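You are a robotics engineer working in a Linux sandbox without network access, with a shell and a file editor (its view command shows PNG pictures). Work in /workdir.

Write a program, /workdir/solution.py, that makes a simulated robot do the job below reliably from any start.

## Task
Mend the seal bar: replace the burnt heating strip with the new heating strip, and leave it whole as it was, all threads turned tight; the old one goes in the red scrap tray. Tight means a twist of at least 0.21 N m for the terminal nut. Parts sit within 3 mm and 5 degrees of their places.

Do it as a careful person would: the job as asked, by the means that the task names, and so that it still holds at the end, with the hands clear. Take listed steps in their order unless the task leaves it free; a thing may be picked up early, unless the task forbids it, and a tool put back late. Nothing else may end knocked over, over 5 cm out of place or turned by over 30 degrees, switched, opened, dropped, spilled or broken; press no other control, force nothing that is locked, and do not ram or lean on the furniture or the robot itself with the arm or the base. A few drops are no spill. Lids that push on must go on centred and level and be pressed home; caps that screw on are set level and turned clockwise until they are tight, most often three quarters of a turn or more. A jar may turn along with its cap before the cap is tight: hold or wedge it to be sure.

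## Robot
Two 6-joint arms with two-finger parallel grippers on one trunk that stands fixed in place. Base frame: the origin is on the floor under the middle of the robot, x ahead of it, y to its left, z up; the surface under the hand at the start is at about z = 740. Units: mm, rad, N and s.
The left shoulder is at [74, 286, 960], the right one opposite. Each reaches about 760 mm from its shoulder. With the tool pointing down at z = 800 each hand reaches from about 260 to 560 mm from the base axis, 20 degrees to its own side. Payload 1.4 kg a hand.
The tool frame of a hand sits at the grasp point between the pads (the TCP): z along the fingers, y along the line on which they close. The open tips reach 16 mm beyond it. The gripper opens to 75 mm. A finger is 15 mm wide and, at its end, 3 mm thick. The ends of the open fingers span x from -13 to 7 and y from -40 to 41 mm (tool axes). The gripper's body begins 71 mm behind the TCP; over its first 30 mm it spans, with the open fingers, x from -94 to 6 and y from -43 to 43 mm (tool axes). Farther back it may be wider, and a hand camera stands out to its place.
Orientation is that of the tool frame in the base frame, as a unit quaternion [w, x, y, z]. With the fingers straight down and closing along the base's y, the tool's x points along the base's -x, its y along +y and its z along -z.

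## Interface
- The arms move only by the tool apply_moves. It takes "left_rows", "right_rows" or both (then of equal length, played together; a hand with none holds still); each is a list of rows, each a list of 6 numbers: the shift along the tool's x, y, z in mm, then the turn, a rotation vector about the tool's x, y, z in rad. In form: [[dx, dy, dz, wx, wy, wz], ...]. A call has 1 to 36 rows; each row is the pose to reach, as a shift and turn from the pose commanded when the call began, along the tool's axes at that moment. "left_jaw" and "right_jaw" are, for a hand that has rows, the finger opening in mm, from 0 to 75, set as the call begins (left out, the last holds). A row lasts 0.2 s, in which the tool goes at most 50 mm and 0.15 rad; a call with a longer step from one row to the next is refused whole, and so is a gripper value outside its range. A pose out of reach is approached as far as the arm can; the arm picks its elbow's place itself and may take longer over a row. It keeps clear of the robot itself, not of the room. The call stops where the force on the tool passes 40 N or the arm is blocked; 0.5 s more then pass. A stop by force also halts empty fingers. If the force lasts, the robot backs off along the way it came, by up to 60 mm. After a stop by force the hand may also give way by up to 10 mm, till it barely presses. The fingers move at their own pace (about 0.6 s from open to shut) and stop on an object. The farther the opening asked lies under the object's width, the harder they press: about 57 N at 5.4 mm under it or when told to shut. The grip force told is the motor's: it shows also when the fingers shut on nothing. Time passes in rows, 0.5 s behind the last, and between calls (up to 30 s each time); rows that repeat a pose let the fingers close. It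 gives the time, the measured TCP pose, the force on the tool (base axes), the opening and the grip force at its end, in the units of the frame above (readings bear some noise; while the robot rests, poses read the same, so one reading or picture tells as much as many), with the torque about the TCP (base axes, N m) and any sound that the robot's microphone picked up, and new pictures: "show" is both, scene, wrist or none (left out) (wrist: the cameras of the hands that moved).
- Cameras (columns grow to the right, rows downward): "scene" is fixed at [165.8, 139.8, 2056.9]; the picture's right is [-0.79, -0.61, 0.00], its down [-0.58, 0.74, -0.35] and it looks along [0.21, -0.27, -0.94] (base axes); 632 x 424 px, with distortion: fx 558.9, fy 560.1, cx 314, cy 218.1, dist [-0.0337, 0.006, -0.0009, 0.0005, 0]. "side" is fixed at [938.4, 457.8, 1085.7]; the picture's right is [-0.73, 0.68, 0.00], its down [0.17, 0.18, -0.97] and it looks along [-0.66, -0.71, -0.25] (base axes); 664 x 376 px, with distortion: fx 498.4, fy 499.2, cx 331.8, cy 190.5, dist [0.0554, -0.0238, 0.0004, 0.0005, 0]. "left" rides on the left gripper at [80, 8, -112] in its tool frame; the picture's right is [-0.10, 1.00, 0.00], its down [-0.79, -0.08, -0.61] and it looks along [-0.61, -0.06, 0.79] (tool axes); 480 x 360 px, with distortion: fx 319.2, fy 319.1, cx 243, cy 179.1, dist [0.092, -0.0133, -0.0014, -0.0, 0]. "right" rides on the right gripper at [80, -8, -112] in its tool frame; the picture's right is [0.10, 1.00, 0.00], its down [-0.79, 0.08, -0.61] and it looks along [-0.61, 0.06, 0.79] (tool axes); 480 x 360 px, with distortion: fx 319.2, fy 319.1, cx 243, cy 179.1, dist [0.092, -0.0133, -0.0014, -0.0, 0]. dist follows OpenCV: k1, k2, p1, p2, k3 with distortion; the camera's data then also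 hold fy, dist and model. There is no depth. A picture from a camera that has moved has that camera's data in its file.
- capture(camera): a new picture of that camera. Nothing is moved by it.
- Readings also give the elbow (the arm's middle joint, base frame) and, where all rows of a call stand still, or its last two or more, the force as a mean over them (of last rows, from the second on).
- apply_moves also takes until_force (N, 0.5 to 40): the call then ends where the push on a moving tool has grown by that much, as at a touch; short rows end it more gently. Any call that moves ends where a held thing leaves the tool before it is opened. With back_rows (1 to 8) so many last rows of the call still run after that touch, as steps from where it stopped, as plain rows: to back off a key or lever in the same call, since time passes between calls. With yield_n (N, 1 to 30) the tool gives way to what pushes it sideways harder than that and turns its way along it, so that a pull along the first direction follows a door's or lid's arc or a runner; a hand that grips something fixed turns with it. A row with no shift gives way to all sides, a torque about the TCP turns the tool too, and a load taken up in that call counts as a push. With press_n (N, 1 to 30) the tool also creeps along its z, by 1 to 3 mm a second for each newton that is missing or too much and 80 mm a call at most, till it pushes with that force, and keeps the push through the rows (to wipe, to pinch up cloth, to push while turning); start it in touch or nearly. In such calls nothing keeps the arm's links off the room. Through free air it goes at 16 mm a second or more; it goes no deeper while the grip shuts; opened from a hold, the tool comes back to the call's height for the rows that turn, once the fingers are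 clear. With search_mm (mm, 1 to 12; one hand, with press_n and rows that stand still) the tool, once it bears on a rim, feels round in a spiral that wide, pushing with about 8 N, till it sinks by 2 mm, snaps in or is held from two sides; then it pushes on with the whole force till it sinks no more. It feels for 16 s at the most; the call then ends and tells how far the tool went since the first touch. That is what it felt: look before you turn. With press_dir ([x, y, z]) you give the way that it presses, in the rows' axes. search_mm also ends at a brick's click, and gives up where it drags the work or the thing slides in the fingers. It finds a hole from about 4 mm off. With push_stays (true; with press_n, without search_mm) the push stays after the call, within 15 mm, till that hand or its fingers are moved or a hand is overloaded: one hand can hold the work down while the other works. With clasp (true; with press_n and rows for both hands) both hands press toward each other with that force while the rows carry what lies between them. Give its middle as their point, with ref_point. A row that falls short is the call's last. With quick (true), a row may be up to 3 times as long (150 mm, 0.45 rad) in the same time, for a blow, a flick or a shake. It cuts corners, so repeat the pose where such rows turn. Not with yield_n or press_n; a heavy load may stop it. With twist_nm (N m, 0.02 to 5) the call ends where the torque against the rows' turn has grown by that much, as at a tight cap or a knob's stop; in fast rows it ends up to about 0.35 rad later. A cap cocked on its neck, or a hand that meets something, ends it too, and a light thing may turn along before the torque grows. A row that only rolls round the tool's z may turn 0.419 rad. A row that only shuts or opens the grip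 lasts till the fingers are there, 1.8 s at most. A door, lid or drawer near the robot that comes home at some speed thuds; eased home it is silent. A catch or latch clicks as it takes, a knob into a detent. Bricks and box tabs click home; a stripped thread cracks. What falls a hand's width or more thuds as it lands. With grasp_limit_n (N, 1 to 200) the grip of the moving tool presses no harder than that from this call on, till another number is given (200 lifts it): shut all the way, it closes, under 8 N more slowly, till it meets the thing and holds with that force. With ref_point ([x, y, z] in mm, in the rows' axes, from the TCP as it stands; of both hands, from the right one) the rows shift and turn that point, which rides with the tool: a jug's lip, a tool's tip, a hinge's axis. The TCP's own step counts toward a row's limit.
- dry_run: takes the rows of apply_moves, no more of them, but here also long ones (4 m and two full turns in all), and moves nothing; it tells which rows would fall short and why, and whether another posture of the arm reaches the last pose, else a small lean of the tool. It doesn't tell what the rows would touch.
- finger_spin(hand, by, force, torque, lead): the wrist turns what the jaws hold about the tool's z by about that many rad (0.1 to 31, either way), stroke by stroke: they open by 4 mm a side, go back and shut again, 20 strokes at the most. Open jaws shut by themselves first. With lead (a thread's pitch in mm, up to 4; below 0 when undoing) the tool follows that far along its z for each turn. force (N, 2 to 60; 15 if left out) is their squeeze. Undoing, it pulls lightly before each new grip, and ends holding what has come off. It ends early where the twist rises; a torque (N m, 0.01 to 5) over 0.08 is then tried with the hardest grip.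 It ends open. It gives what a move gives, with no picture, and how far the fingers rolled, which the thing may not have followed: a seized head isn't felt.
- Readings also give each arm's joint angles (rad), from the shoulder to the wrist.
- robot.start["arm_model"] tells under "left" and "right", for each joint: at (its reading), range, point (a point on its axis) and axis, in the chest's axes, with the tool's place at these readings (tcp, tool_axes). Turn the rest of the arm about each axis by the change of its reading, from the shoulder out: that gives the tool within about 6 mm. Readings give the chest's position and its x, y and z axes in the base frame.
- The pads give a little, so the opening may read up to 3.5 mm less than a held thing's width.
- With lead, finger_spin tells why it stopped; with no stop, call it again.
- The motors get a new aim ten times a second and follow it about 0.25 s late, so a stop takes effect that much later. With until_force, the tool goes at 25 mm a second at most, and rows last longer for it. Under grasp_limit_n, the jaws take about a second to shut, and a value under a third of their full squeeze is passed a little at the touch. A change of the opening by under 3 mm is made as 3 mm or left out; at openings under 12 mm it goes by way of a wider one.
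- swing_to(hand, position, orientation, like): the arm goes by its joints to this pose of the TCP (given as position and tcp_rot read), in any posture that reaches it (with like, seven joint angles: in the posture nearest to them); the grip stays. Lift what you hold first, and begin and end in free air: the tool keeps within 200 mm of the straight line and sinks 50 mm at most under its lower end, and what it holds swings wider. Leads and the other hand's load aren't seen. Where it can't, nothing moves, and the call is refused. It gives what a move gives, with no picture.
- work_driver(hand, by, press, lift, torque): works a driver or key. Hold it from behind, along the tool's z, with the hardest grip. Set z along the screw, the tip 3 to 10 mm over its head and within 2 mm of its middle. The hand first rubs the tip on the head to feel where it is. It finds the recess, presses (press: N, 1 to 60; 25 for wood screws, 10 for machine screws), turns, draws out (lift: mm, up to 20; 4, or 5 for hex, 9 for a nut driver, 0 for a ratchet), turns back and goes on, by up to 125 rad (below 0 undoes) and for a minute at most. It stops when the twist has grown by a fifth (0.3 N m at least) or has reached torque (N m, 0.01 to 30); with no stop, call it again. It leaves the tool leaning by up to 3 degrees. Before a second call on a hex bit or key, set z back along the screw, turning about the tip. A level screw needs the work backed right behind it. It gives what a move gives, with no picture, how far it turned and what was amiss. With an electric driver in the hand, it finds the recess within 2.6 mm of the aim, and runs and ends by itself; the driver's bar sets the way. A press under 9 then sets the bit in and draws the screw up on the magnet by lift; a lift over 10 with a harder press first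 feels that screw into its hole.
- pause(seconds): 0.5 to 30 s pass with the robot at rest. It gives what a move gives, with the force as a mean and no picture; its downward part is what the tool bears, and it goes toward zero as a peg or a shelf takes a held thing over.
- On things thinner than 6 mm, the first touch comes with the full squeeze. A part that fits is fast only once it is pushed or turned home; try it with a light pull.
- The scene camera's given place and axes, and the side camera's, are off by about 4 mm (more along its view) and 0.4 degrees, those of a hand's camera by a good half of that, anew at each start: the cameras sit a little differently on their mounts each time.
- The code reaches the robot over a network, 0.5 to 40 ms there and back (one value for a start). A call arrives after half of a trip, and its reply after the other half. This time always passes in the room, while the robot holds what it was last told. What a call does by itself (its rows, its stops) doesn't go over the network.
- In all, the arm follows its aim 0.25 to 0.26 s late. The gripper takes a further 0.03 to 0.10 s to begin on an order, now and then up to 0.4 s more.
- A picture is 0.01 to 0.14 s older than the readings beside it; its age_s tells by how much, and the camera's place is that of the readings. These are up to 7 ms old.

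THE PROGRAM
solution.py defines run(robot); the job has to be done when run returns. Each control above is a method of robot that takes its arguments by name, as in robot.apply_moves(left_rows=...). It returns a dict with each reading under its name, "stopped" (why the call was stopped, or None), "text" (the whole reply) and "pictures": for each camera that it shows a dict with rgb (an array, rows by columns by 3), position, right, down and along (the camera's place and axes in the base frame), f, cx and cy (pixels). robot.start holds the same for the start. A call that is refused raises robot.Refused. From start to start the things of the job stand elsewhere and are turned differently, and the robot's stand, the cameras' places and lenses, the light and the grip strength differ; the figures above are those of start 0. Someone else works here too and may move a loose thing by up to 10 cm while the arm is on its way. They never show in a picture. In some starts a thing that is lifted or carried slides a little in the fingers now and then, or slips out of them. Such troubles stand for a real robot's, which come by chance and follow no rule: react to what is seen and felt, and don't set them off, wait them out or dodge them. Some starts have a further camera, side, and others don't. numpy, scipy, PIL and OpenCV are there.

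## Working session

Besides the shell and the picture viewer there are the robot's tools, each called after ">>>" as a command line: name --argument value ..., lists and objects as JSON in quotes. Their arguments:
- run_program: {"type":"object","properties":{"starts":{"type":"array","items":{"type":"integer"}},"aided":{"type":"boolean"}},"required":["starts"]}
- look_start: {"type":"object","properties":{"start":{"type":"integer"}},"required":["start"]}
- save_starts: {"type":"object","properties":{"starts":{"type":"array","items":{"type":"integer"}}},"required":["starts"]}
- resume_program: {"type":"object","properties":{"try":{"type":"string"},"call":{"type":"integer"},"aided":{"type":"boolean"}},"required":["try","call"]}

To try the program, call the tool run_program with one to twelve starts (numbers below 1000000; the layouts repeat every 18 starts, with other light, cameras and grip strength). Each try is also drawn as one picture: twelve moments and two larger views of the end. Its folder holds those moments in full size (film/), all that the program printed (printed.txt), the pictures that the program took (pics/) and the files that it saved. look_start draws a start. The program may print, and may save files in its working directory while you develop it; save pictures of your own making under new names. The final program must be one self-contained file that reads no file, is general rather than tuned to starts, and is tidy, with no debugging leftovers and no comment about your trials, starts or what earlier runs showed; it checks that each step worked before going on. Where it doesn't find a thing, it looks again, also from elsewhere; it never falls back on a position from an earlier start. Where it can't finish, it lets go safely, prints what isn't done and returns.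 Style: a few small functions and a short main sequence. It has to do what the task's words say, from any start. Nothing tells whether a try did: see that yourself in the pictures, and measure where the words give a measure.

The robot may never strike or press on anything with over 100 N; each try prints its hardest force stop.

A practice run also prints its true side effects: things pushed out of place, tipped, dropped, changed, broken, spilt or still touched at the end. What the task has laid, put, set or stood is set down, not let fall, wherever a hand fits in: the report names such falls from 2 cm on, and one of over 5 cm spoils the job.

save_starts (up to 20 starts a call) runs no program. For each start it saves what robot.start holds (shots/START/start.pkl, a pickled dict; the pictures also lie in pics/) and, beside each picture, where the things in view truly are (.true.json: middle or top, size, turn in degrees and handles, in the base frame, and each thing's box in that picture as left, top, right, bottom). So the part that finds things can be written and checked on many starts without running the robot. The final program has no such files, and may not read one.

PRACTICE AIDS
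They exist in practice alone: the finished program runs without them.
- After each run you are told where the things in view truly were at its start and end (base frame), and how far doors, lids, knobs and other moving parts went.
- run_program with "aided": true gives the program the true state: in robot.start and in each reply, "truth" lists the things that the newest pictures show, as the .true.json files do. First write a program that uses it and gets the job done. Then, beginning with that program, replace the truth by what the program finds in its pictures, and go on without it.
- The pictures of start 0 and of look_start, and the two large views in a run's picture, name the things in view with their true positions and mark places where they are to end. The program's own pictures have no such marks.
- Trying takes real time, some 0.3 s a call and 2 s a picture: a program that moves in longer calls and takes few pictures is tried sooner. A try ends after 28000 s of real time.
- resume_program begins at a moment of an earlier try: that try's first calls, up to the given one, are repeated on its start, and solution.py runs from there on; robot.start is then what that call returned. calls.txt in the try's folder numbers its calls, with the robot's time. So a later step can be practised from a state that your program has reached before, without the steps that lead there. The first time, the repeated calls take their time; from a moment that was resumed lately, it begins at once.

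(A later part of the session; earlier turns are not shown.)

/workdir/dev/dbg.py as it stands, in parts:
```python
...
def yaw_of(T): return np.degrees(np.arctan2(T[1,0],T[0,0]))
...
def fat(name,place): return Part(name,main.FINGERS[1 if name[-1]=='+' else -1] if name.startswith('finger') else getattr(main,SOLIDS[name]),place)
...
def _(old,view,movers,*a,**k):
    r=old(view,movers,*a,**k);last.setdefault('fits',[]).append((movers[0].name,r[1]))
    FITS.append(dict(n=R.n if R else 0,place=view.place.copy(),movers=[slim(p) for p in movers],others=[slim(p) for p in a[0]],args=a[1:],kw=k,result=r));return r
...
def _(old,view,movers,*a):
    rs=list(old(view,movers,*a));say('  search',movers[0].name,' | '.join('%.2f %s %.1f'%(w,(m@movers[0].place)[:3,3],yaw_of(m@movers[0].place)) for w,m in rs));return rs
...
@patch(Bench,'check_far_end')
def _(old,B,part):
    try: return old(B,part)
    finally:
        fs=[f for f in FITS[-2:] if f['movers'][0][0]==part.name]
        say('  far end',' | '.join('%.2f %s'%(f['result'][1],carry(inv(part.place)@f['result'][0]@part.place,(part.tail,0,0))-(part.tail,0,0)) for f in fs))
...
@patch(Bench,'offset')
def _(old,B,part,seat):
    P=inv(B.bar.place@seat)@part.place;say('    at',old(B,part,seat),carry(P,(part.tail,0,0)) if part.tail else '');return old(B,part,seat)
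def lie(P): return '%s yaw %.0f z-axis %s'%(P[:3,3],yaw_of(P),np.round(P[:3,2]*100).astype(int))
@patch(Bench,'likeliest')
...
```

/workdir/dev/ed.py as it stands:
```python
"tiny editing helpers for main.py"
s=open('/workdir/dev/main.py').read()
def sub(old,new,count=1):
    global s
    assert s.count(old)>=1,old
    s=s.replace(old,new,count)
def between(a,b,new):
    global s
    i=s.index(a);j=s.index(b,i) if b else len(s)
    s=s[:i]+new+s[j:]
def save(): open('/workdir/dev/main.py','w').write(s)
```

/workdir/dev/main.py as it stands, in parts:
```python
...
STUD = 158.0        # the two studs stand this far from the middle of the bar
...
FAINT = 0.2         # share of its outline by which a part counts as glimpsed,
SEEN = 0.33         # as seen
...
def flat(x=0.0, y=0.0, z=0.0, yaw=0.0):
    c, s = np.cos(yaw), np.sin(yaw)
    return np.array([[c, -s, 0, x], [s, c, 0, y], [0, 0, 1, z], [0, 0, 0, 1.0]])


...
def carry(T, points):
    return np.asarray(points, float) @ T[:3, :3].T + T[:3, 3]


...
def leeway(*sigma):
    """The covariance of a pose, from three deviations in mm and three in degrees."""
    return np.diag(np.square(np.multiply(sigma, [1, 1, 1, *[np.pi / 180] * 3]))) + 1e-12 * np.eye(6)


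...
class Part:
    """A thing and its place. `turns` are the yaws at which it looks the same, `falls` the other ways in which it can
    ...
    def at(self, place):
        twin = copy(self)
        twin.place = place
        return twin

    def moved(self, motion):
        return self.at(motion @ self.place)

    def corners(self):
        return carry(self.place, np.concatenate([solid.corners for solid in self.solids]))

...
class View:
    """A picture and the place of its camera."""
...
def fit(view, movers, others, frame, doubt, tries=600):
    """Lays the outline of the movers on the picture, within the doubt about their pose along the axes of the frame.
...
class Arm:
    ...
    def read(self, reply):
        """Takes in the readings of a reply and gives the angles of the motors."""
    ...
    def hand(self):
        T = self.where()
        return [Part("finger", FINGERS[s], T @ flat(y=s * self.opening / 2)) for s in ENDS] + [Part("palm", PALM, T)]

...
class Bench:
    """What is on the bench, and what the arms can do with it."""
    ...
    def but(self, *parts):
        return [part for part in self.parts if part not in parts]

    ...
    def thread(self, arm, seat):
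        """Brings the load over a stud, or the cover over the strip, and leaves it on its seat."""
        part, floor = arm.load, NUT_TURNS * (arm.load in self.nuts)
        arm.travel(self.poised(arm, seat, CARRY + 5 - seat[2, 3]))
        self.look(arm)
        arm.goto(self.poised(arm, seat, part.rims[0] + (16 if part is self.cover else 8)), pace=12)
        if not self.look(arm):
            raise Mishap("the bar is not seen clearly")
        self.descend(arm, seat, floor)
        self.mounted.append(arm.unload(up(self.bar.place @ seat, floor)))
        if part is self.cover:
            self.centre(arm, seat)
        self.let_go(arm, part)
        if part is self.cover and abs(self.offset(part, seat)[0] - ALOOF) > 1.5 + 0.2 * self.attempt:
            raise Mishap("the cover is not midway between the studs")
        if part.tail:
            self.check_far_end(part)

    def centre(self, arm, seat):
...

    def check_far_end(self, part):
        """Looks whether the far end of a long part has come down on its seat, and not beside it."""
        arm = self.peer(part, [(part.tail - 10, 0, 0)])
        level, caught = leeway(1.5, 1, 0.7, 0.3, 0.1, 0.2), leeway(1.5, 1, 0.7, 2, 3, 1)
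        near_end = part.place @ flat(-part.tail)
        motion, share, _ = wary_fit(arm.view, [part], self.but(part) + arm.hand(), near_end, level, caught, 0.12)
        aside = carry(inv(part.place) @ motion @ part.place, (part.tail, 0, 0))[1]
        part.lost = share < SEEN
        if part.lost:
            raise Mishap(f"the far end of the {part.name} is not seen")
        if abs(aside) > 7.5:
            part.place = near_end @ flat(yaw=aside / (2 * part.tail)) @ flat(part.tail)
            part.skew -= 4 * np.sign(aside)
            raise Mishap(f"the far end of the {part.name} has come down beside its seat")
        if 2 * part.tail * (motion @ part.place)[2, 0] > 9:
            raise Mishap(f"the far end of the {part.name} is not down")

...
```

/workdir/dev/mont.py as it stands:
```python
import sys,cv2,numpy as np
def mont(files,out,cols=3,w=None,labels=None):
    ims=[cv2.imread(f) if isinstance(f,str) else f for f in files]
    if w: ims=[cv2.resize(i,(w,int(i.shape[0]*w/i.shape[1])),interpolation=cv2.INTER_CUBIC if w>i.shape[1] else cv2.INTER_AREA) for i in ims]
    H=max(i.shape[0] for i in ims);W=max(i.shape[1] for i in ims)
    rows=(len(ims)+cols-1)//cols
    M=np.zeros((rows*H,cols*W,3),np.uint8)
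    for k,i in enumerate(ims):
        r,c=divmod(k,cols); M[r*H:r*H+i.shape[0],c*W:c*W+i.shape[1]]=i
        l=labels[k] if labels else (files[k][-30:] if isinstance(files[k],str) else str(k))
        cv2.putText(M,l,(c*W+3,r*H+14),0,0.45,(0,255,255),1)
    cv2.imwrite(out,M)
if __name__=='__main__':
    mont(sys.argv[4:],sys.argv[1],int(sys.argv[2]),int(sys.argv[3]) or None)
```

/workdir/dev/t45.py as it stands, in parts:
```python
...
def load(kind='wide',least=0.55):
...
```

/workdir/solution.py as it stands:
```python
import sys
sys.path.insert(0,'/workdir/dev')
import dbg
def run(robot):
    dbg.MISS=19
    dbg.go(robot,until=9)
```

```bash
cd /workdir; for s in 120021 120016 120008; do echo == $s; sed -n '/FORCED/,$p' runs/090_start$s/dbg.txt | grep -v "^    at\|^    move" | head -22 | cut -c1-260; done; F=""; for s in 120021 120016 120008; do n=$(sed -n '/FORCED/,$p' runs/090_start$s/dbg.txt | grep -B1 -m1 "far end\|MISHAP" | grep -o "look [0-9]*\|MISHAP [0-9]*" | tail -1 | cut -d' ' -f2); F="$F runs/090_start$s/ov_$n.jpg"; done; python dev/mont.py view/m90.jpg 3 560 $F
```

```text
== 120021
  FORCED -19
  held 241  | load 0.73(0.6 0.0 0.5|0.1 0.0 0.4)
  MISHAP 244 the new strip is not seen at its place pin<look<let_go
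  look 244  | jig 0.49/0.47/0.71 arm(-0.1 -1.5 -0.3|-0.1 0.1 -0.2) | seal bar 0.70 -0.7 0.8 0.0 0.2° | new strip 0.31
  changes 248 new strip 0.58 [ 477. -223.] 32 | 0.57 [ 450. -193.] 47 | 0.48 [ 483. -157.] 47 | 0.47 [ 585. -250.] 53
  look 251  | jig 0.79/0.78 arm(-0.2 0.5 0.0|0.0 0.0 0.1) | seal bar 0.65 -0.1 0.3 0.0 -0.1°
  pin 251  | new strip 0.36 -0.2 0.1 0.0 0.1° [ 466.2 -218.9  766. ] yaw 32 z-axis [  0   0 100]   {U74} {U72} [('new heati', [498.0, -203.0, 763.0], -150.0, 18)]
  look 253  | jig 0.82/0.82 arm(0.1 -0.3 0.1|-0.0 -0.0 -0.1) | seal bar 0.64 -0.2 0.2 0.0 -0.1°
  pin 253  | new strip 0.77 0.2 0.1 0.0 0.0° [ 488.7 -202.1  776. ] yaw 32 z-axis [  0   0 100]   {U83} {U78} [('new heati', [498.0, -203.0, 763.0], -150.0, 18)]
  plan 0.1s cost 1.2 right lean 0 grip [-135.2    0.     9.7] to [ 465.2 -173.8  776. ] 45
  plan 0.1s cost 1.2 right lean 0 grip [-135.2    0.     9.7] to [ 465.2 -173.8  776. ] 45
  plan 0.2s cost 1.2 right lean 0 grip [-135.2    0.     9.7] to [ 465.2 -173.8  776. ] 45
  look 255  | jig 0.81/0.82 arm(0.2 -0.0 0.2|-0.0 -0.0 -0.0) | seal bar 0.75 -0.0 0.5 0.0 -0.2° | new strip 0.82 1.8 -3.8 0.0 -1.6°
  look 257  | jig 0.77/0.79 arm(-0.1 0.6 0.1|-0.1 0.0 0.2) | seal bar 0.70 -0.1 0.1 0.0 -0.2° | new strip 0.82 0.6 -0.0 0.0 -0.3°
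  look 261  | jig 0.44/0.45/0.46 unclear | load 0.66(1.1 0.2 0.3|0.0 -0.1 -0.1)
  look 263  | jig 0.43/0.43/0.43 unclear | load 0.75(1.3 0.1 0.3|0.0 -0.1 0.0) at [-159.2    0.3   94.3] far [156.8   1.2  99.8]
  look 265  | jig 0.43/0.43/0.43 unclear | load 0.74(1.1 0.2 0.2|0.0 -0.1 0.2) at [-158.2   -0.4   78.8] far [157.7  -1.4  85.6]
  MISHAP 265 the bar is not seen clearly thread<transfer<deliver<refit<persist
  look 269  | jig 0.45/0.42/0.46 unclear | load 0.71(-0.0 0.1 -0.1|-0.0 0.1 0.8)
  look 274  | jig 0.37/0.52/0.53 arm(0.7 0.1 0.2|0.1 -0.0 0.0) | seal bar 0.39 | new strip 0.72 -1.3 0.3 0.0 -0.7°
  changes 276 new strip 0.64 [ 468. -226.] 34 | 0.61 [ 447. -199.] 47 | 0.51 [ 483. -163.] 47 | 0.48 [ 492. -208.] 34
  fingers 0.89 (-0.1 0.0 0.2|0.0 0.0 -0.0)
== 120016
  FORCED -19
  held 240  | load 0.69(0.1 -0.0 0.1|-0.0 -0.0 -0.1)
  look 243  | jig 0.51/0.63/0.69 arm(0.3 0.3 0.2|0.0 -0.0 0.2) | seal bar 0.70 -0.2 -0.1 0.0 -0.0° | new strip 0.53 -4.1 -0.4 0.0 -1.2°
  look 246  | jig 0.52/0.54/0.62 arm(-1.4 -0.1 -0.4|0.2 0.1 -0.3) | seal bar 0.50 -0.4 -0.4 0.0 0.1°
  far end 0.83 [ 1.9 -7.2 -1. ]
  truth [('new heati', [397.0, -36.0, 778.0], -93.0, 0), ('non-stick', [530.0, 60.0, 762.0], -90.0, 0), ('end clamp', [324.0, 179.0, 747.0], -22.0, 0), ('end clamp', [473.0, -269.0, 747.0], 0.0, 0), ('terminal ', [408.0, 209.0, 748.0], -131.0, 0), ('terminal '
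STEP 8 put the cover back n=246 t=0
  plan 0.1s cost 0.9 left lean 12 grip [-123.     0.    18.4] to [416.4 -45.8 767. ] -90
  plan 0.2s cost 0.9 left lean 12 grip [-123.     0.    18.4] to [416.4 -45.8 767. ] -90
  plan 0.1s cost 0.9 left lean 12 grip [-123.     0.    18.4] to [416.4 -45.8 767. ] -90
  look 248  | jig 0.76/0.76/0.81 arm(0.9 0.2 0.4|-0.0 -0.2 0.1) | seal bar 0.70 -0.5 0.2 0.0 0.0° | cover 0.88 -0.6 -0.3 0.0 -0.0°
  look 250  | jig 0.75/0.76/0.77 arm(-0.7 -0.9 -0.1|-0.0 0.1 -0.1) | seal bar 0.68 -0.2 0.0 0.0 0.1° | cover 0.88 0.4 -0.1 0.0 0.1°
  look 254  | jig 0.72/0.71/0.78 arm(-0.3 0.9 -0.9|0.1 0.2 0.1) | seal bar 0.74 -0.1 0.0 0.0 0.0° | load 0.78(1.4 -0.0 0.4|0.0 0.1 -0.0)
  look 256  | jig 0.66/0.65/0.69 arm(-0.6 -0.6 -0.3|0.0 0.1 -0.1) | seal bar 0.67 -0.2 0.0 0.0 0.1° | load 0.75(1.4 -0.0 0.4|0.1 0.1 0.1) at [-142.6    0.1   95.5] far [145.3  -0.6 102.9]
  look 258  | jig 0.64/0.66/0.72 arm(0.2 -0.0 0.2|0.0 -0.1 -0.0) | seal bar 0.68 -0.1 -0.1 0.0 0.1° | load 0.66(1.4 0.0 0.2|-0.0 -0.0 -0.1) at [-145.6   -1.2   55.2] far [142.3   1.4  61.3]
  held 289  | load 0.66(1.1 0.0 0.3|-0.0 0.1 -0.1)
  MISHAP 289 the cover does not go down descend<thread<transfer<deliver<refit
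  look 293  | jig 0.71/0.72/0.80 arm(-0.5 -0.4 -0.0|0.0 0.1 -0.1) | seal bar 0.70 -0.5 0.1 0.0 -0.1° | load 0.77(1.1 0.0 0.3|0.0 0.1 -0.1)
  look 298  | jig 0.72/0.75/0.79 arm(-0.1 -0.4 -0.2|0.0 0.0 -0.0) | seal bar 0.66 -0.4 -0.1 0.0 0.1° | cover 0.87 1.0 -1.0 0.0 -0.4°
  plan 0.3s cost 0.9 left lean 12 grip [-123.     0.    18.4] to [416.4 -45.6 767. ] -90
  plan 0.1s cost 0.9 left lean 12 grip [-123.     0.    18.4] to [416.4 -45.6 767. ] -90
  plan 0.2s cost 0.9 left lean 12 grip [-123.     0.    18.4] to [416.4 -45.6 767. ] -90
== 120008
  FORCED 19
  held 241  | load 0.72(-0.2 -0.0 0.3|-0.0 -0.0 -0.1)
  look 244  | jig 0.55/0.59/0.73 arm(0.1 -0.0 0.1|-0.1 -0.0 0.0) | seal bar 0.66 -0.6 0.1 0.0 0.0° | new strip 0.60 -0.1 2.6 0.0 -0.2°
  look 247  | jig 0.52/0.56/0.82 arm(-0.0 0.1 -0.1|0.0 0.0 0.0) | seal bar 0.63 -0.2 0.2 0.0 0.0°
  far end 0.47 [ 0.2 -4.2  0.2] | 0.40 [ -0.5  -5.7 -13.5]
  truth [('new heati', [346.0, -118.0, 765.0], -125.0, 21), ('non-stick', [466.0, -226.0, 762.0], -136.0, 0), ('end clamp', [330.0, -463.0, 747.0], 135.0, 0), ('end clamp', [335.0, -374.0, 747.0], 67.0, 0), ('terminal ', [509.0, 70.0, 748.0], 175.0, 0), ('term
STEP 8 put the cover back n=247 t=0
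  plan 0.1s cost 5.3 right lean 0 grip [-121.2    0.    18.7] to [ 365.6 -124.3  767. ] 45
  plan 0.1s cost 5.3 right lean 0 grip [-121.2    0.    18.7] to [ 365.6 -124.3  767. ] 45
  plan 0.1s cost 5.3 right lean 0 grip [-121.2    0.    18.7] to [ 365.6 -124.3  767. ] 45
  look 249  | jig 0.75/0.75/0.90 arm(0.3 0.2 -0.4|0.0 -0.0 -0.0) | seal bar 0.85 -0.3 0.3 0.0 0.0° | cover 0.83 0.7 0.5 -0.0 0.0°
  look 251  | jig 0.75/0.74/0.81 arm(-0.3 -0.1 -0.4|-0.0 0.1 -0.0) | seal bar 0.79 -0.6 0.5 0.0 -0.1° | cover 0.79 -0.4 0.3 0.0 0.0°
  look 255  | jig 0.72/0.73/0.89 arm(0.0 0.9 0.0|0.1 -0.0 0.1) | seal bar 0.86 -0.4 0.4 0.0 -0.1° | load 0.83(0.6 -0.1 0.4|-0.1 0.0 0.4)
  look 257  | jig 0.54/0.55/0.72 arm(-0.3 0.1 -0.2|-0.0 0.0 -0.0) | seal bar 0.50 -0.0 0.1 0.0 -0.1° | load 0.73(0.6 -0.0 0.3|-0.0 -0.0 0.2) at [-142.9    0.6   96.1] far [145.    3.  103.4]
  look 259  | jig 0.58/0.60/0.73 arm(0.1 0.1 0.1|-0.0 -0.0 0.0) | seal bar 0.58 0.0 0.1 0.0 -0.1° | load 0.74(0.7 -0.1 0.3|-0.1 0.0 0.4) at [-145.3    0.5   55.9] far [142.6  -1.9  62.1]
  held 288  | load 0.72(0.8 -0.0 0.3|-0.0 -0.1 0.1)
  MISHAP 288 the cover does not go down descend<thread<transfer<deliver<refit
  look 292  | jig 0.78/0.89 arm(-0.4 0.4 -0.5|-0.0 0.1 0.0) | seal bar 0.73 -0.1 0.1 0.0 -0.1° | load 0.72(0.7 -0.1 0.3|-0.1 -0.1 0.1)
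  look 297  | jig 0.77/0.87 arm(-0.3 -0.0 -0.4|-0.0 0.1 -0.0) | seal bar 0.70 -0.4 0.3 0.0 -0.1° | cover 0.79 -0.8 -0.2 -0.0 0.1°
  plan 0.2s cost 5.3 right lean 0 grip [-121.2    0.    18.7] to [ 365.4 -124.2  767. ] 45
  plan 0.1s cost 5.3 right lean 0 grip [-121.2    0.    18.7] to [ 365.4 -124.2  767. ] 45
  plan 0.1s cost 5.3 right lean 0 grip [-121.2    0.    18.7] to [ 365.4 -124.2  767. ] 45
```

View /workdir/view/m90.jpg

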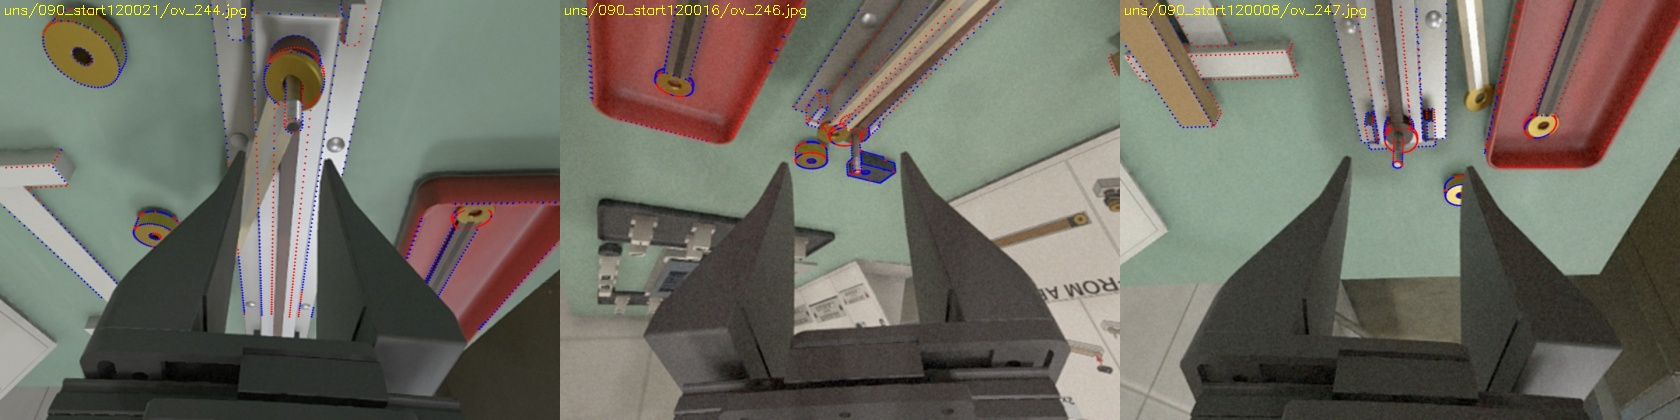

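```bash
cd /workdir/dev && grep -n "NEW_STRIP =\|def strip\|def heating" -A4 main.py | head -20; cat > t91.py <<'E'
import os,sys,glob
os.environ['OMP_NUM_THREADS']='1'
from multiprocessing import Pool
import dbg
from dbg import *
level=leeway(1.5, 1, 0.7, 0.3, 0.1, 0.2);caught=leeway(1.5, 1, 0.7, 2, 3, 1)
def good(run):
    log={l['n']:l['r'] for l in pickle.load(open(f'/workdir/runs/{run}/log.pkl','rb'))};out=[]
    fs=pickle.load(open(f'/workdir/runs/{run}/fits.pkl','rb'))
    for i,f in enumerate(fs):
        if f['movers'][0][0] in ('new strip','cover') and len(f['movers'])==1 and np.allclose(f['args'][1],level):
            r=f['result']
            if i+1<len(fs) and np.allclose(fs[i+1]['args'][1],caught) and fs[i+1]['result'][1]>r[1]+.12: r=fs[i+1]['result']
            part=fat(*f['movers'][0]);others=[fat(*p) for p in f['others']];bar=[p for p in others if p.name=='seal bar'][0]
            tail=STUD if part.name=='new strip' else 144
            s='%s %.2f y %.1f'%(part.name[:3],r[1],carry(inv(bar.place)@r[0]@part.place,(tail,0,0))[1])
            if tail==STUD:
                v=View(list(log[f['n']]['pictures'].values())[0],f['place']);P=r[0]@part.place
                eye=Part('eye',[x for x in part.solids if x.corners[:,0].min()>0],P)
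                s+=' eye %.2f'%main.fit(v,[eye],others+[part.at(P)],P@flat(tail),leeway(2,2,1,0,0,0))[1]
            out.append(s)
    return run+' '+' | '.join(out)
if __name__=='__main__':
    runs=[os.path.basename(os.path.dirname(p)) for k in ('090','088','081','078','074','066','065') for p in sorted(glob.glob(f'/workdir/runs/{k}_*/fits.pkl'))]
    with Pool(2) as p:
        for r in p.imap(good,runs): print(r,flush=True)
E
timeout 60 python t91.py
```

```text
090_start120008 new 0.47 y -2.7 eye 0.12
090_start120016 new 0.83 y -14.7 eye 0.61
090_start120021 new 0.71 y -1.2 eye 0.64 | cov 0.85 y -0.2
088_start100001 new 0.92 y 0.3 eye 0.65 | cov 0.81 y 0.2
088_start100002 new 0.89 y 0.1 eye 0.60 | cov 0.73 y 2.7
088_start100004 new 0.85 y -0.9 eye 0.63 | cov 0.79 y -0.1
088_start100005 new 0.80 y -0.6 eye 0.77 | cov 0.91 y 1.1
088_start100007 new 0.80 y -0.2 eye 0.69 | cov 0.88 y -0.9
088_start100008 new 0.74 y 0.5 eye 0.69 | cov 0.88 y -0.3
088_start100014 new 0.69 y -0.4 eye 0.51 | cov 0.82 y 0.3
088_start99991 new 0.86 y -0.3 eye 0.63 | cov 0.70 y 0.1
088_start99995 new 0.72 y 0.2 eye 0.61 | cov 0.86 y 1.9
088_start99996 new 0.69 y 0.8 eye 0.00 | cov 0.86 y 1.9
088_start99998 new 0.90 y -0.3 eye 0.58 | cov 0.79 y 0.2
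088_start99999 new 0.77 y 0.2 eye 0.74 | cov 0.96 y 2.1
081_start81000 new 0.75 y -0.8 eye 0.69 | cov 0.89 y -1.1
081_start81001 new 0.87 y 0.3 eye 0.64 | cov 0.72 y 1.6
081_start81002 new 0.71 y 0.5 eye 0.68 | cov 0.86 y -0.8
081_start81003 new 0.76 y -0.6 eye 0.61 | cov 0.91 y -1.9
081_start81005 new 0.87 y 2.2 eye 0.62 | cov 0.53 y 0.3
081_start81006 new 0.70 y -0.5 eye 0.00 | cov 0.87 y 1.6
081_start81008 new 0.90 y 0.3 eye 0.64 | cov 0.68 y -0.1
081_start81010 new 0.89 y -0.1 eye 0.00 | cov 0.81 y 0.6
081_start81012 new 0.92 y 0.9 eye 0.00 | cov 0.84 y 0.3
081_start81013 new 0.85 y -1.2 eye 0.70 | cov 0.93 y -0.2
081_start81014 new 0.77 y -0.9 eye 0.57 | cov 0.81 y 1.2
081_start81015 new 0.78 y -0.1 eye 0.61 | cov 0.89 y 0.5
078_start70000 new 0.72 y -0.1 eye 0.68 | cov 0.78 y 0.6
078_start70001 new 0.70 y -0.5 eye 0.59 | cov 0.69 y 1.6
078_start70004 new 0.79 y -0.1 eye 0.73 | cov 0.91 y 0.5
078_start70007 new 0.63 y 0.9 eye 0.56 | cov 0.81 y 1.8
078_start70008 new 0.69 y -0.5 eye 0.58 | cov 0.75 y 1.3
078_start70010 new 0.92 y 0.0 eye 0.69 | cov 0.94 y 1.4
074_start3996 new 0.71 y 0.2 eye 0.60 | cov 0.87 y -1.8
074_start3997 new 0.89 y 0.1 eye 0.73 | cov 0.79 y -0.2
074_start3998 new 0.81 y -0.1 eye 0.72 | cov 0.96 y 0.7
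074_start3999 new 0.60 y -2.0 eye 0.57 | cov 0.88 y -0.9
074_start4001 new 0.81 y 1.2 eye 0.61 | cov 0.56 y 1.0
074_start4002 new 0.74 y -0.5 eye 0.71 | cov 0.87 y 1.1
074_start4005 new 0.59 y -0.8 eye 0.53 | cov 0.78 y 3.9
074_start4006 new 0.79 y 0.4 eye 0.56 | cov 0.87 y 2.6
074_start4007 new 0.84 y -0.6 eye 0.53 | cov 0.88 y 1.0
074_start4008 new 0.91 y 0.4 eye 0.54 | cov 0.68 y 3.2
074_start4009 new 0.77 y -0.4 eye 0.64 | cov 0.84 y -1.0
074_start4011 new 0.76 y 0.4 eye 0.73 | cov 0.77 y -0.4
066_start3000 new 0.89 y 0.3 eye 0.60 | cov 0.89 y -0.1
066_start3001 new 0.62 y -1.7 eye 0.51 | cov 0.80 y 3.0 | cov 0.82 y 2.2 | cov 0.84 y 1.7 | cov 0.60 y -3.0
066_start3002 new 0.90 y -0.6 eye 0.70 | cov 0.83 y 0.0
066_start3003 new 0.71 y -0.8 eye 0.68 | cov 0.86 y 0.1
066_start3004 new 0.82 y -0.3 eye 0.70 | cov 0.80 y -1.1
066_start3005 new 0.72 y -0.8 eye 0.57 | cov 0.70 y 1.1
066_start3006 new 0.79 y -0.3 eye 0.71 | cov 0.86 y 0.8
066_start3007 new 0.88 y 0.3 eye 0.51 | cov 0.87 y 0.3
066_start3011 new 0.60 y 0.2 eye 0.67 | cov 0.83 y 1.3
066_start3012 new 0.77 y -0.1 eye 0.68 | cov 0.84 y -0.5
066_start3015 new 0.71 y 0.2 eye 0.66 | cov 0.95 y 1.5
066_start3016 new 0.88 y 0.4 eye 0.60 | cov 0.77 y 1.6
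065_start1823 new 0.83 y 0.3 eye 0.62 | cov 0.85 y 0.4
065_start2400 new 0.75 y 0.1 eye 0.70 | cov 0.86 y 0.1
065_start2405 new 0.86 y -0.6 eye 0.55 | cov 0.68 y -0.9
065_start2411 new 0.77 y -0.0 eye 0.71 | cov 0.86 y 1.3
065_start2416 new 0.69 y -0.7 eye 0.62 | cov 0.90 y 1.7
065_start568 new 0.58 y -1.2 eye 0.28 | cov 0.84 y -1.4
```

```bash
cd /workdir/dev && python - <<'E'
from ed import *
sub("            self.check_far_end(part)\n","            self.check_far_end(part, seat)\n")
sub('''    def check_far_end(self, part):
''','''    def sees_far_eye(self, arm, strip):
        eye = Part("eye", [solid for solid in strip.solids if solid.corners[:, 0].min() > 0], strip.place)
        others = [strip, *self.but(self.new), *arm.hand()]
        return fit(arm.view, [eye], others, strip.place @ flat(STUD), leeway(2, 2, 1, 0, 0, 0))[1] > FAINT

    def check_far_end(self, part, seat):
''')
sub('''        aside = carry(inv(part.place) @ motion @ part.place, (part.tail, 0, 0))[1]
        part.lost = share < SEEN
''','''        aside = carry(inv(self.bar.place @ seat) @ motion @ part.place, (part.tail, 0, 0))[1]
        part.lost = part is self.new and share < 0.6 and not self.sees_far_eye(arm, part.moved(motion))
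''')
sub("part.place = near_end @ flat(yaw=aside / (2 * part.tail)) @ flat(part.tail)","part.place = self.bar.place @ seat @ flat(0, aside / 2, 0, aside / (2 * part.tail))")
save()
E
sed -i 's/^def _(old,B,part):\n    try: return old(B,part)//' dbg.py
python - <<'E'
s=open('/workdir/dev/dbg.py').read()
s=s.replace("def _(old,B,part):\n    try: return old(B,part)\n","def _(old,B,part,seat):\n    try: return old(B,part,seat)\n")
open('/workdir/dev/dbg.py','w').write(s)
E
cat > t92.py <<'E'
import os,sys,glob,types
import dbg
from dbg import *
dbg.R=types.SimpleNamespace(n=0);dbg.OUT=open('/dev/null','w')
level=leeway(1.5, 1, 0.7, 0.3, 0.1, 0.2)
def good(run):
    log={l['n']:l['r'] for l in pickle.load(open(f'/workdir/runs/{run}/log.pkl','rb'))};out=[]
    for f in pickle.load(open(f'/workdir/runs/{run}/fits.pkl','rb')):
        if f['movers'][0][0] in ('new strip','cover') and len(f['movers'])==1 and np.allclose(f['args'][1],level):
            B=Bench(types.SimpleNamespace(start=log[0]))
            part=B.new if f['movers'][0][0]=='new strip' else B.cover;part.place=f['movers'][0][1]
            others=[fat(*p) for p in f['others']];B.bar.place=[p for p in others if p.name=='seal bar'][0].place
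            B.parts=others[:-3]+[part]
            arm=types.SimpleNamespace(view=View(list(log[f['n']]['pictures'].values())[0],f['place']),hand=lambda:others[-3:])
            B.peer=lambda *a:arm
            seat=max((part.seat@t for t in part.turns),key=lambda s:(B.bar.place@s)[:3,0]@part.place[:3,0])
            try: B.check_far_end(part,seat);out.append('ok')
            except Mishap as m: out.append('%s skew %s place %s yaw %.1f bar %s %.1f'%(m,part.skew,part.place[:3,3],yaw_of(part.place),B.bar.place[:3,3],yaw_of(B.bar.place)))
    print(run,out)
for k in ('090','088','065'):
    for p in sorted(glob.glob(f'/workdir/runs/{k}_*/fits.pkl')): good(os.path.basename(os.path.dirname(p)))
E
timeout 60 python t92.py; awk 'length>120' main.py; cp main.py main_091.py; cp main.py ../solution.py; diff main_089.py main.py
```

```text
090_start120008 ['the far end of the new strip is not seen skew 0.0 place [ 365.5 -121.7  776. ] yaw 44.8 bar [ 365.6 -124.3  740. ] 45.0']
090_start120016 ['the far end of the new strip has come down beside its seat skew 4.0 place [409.1 -45.8 776. ] yaw -92.6 bar [416.4 -45.8 740. ] -90.0']
090_start120021 ['ok', 'ok']
088_start100001 ['ok', 'ok']
088_start100002 ['ok', 'ok']
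088_start100004 ['ok', 'ok']
088_start100005 ['ok', 'ok']
088_start100007 ['ok', 'ok']
088_start100008 ['ok', 'ok']
088_start100014 ['ok', 'ok']
088_start99991 ['ok', 'ok']
088_start99995 ['ok', 'ok']
088_start99996 ['ok', 'ok']
088_start99998 ['ok', 'ok']
088_start99999 ['ok', 'ok']
065_start1823 ['ok', 'ok']
065_start2400 ['ok', 'ok']
065_start2405 ['ok', 'ok']
065_start2411 ['ok', 'ok']
065_start2416 ['ok', 'ok']
065_start568 ['ok', 'ok']
212a213
>         self.skew = 0.0                   # how far to the side its far end is aimed, after a miss on the other side
1209c1210
<         return arm.holding(self.bar.place @ seat, height, spot, far - height, sway)
---
>         return arm.holding(self.bar.place @ seat, height, spot, far - height, sway + arm.load.skew)
1276c1277
<             self.check_far_end(part)
---
>             self.check_far_end(part, seat)
1290c1291,1297
<     def check_far_end(self, part):
---
>     def sees_far_eye(self, arm, strip):
>         eye = Part("eye", [solid for solid in strip.solids if solid.corners[:, 0].min() > 0], strip.place)
>         others = [strip, *self.but(self.new), *arm.hand()]
>         return fit(arm.view, [eye], others, strip.place @ flat(STUD), leeway(2, 2, 1, 0, 0, 0))[1] > FAINT
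> 
>     def check_far_end(self, part, seat):
>         """Looks whether the far end of a long part has come down on its seat, and not beside it."""
1294c1301,1309
<         motion = wary_fit(arm.view, [part], self.but(part) + arm.hand(), near_end, level, caught, 0.12)[0]
---
>         motion, share, _ = wary_fit(arm.view, [part], self.but(part) + arm.hand(), near_end, level, caught, 0.12)
>         aside = carry(inv(self.bar.place @ seat) @ motion @ part.place, (part.tail, 0, 0))[1]
>         part.lost = part is self.new and share < 0.6 and not self.sees_far_eye(arm, part.moved(motion))
>         if part.lost:
>             raise Mishap(f"the far end of the {part.name} is not seen")
>         if abs(aside) > 7.5:
>             part.place = self.bar.place @ seat @ flat(0, aside / 2, 0, aside / (2 * part.tail))
>             part.skew -= 4 * np.sign(aside)
>             raise Mishap(f"the far end of the {part.name} has come down beside its seat")
```

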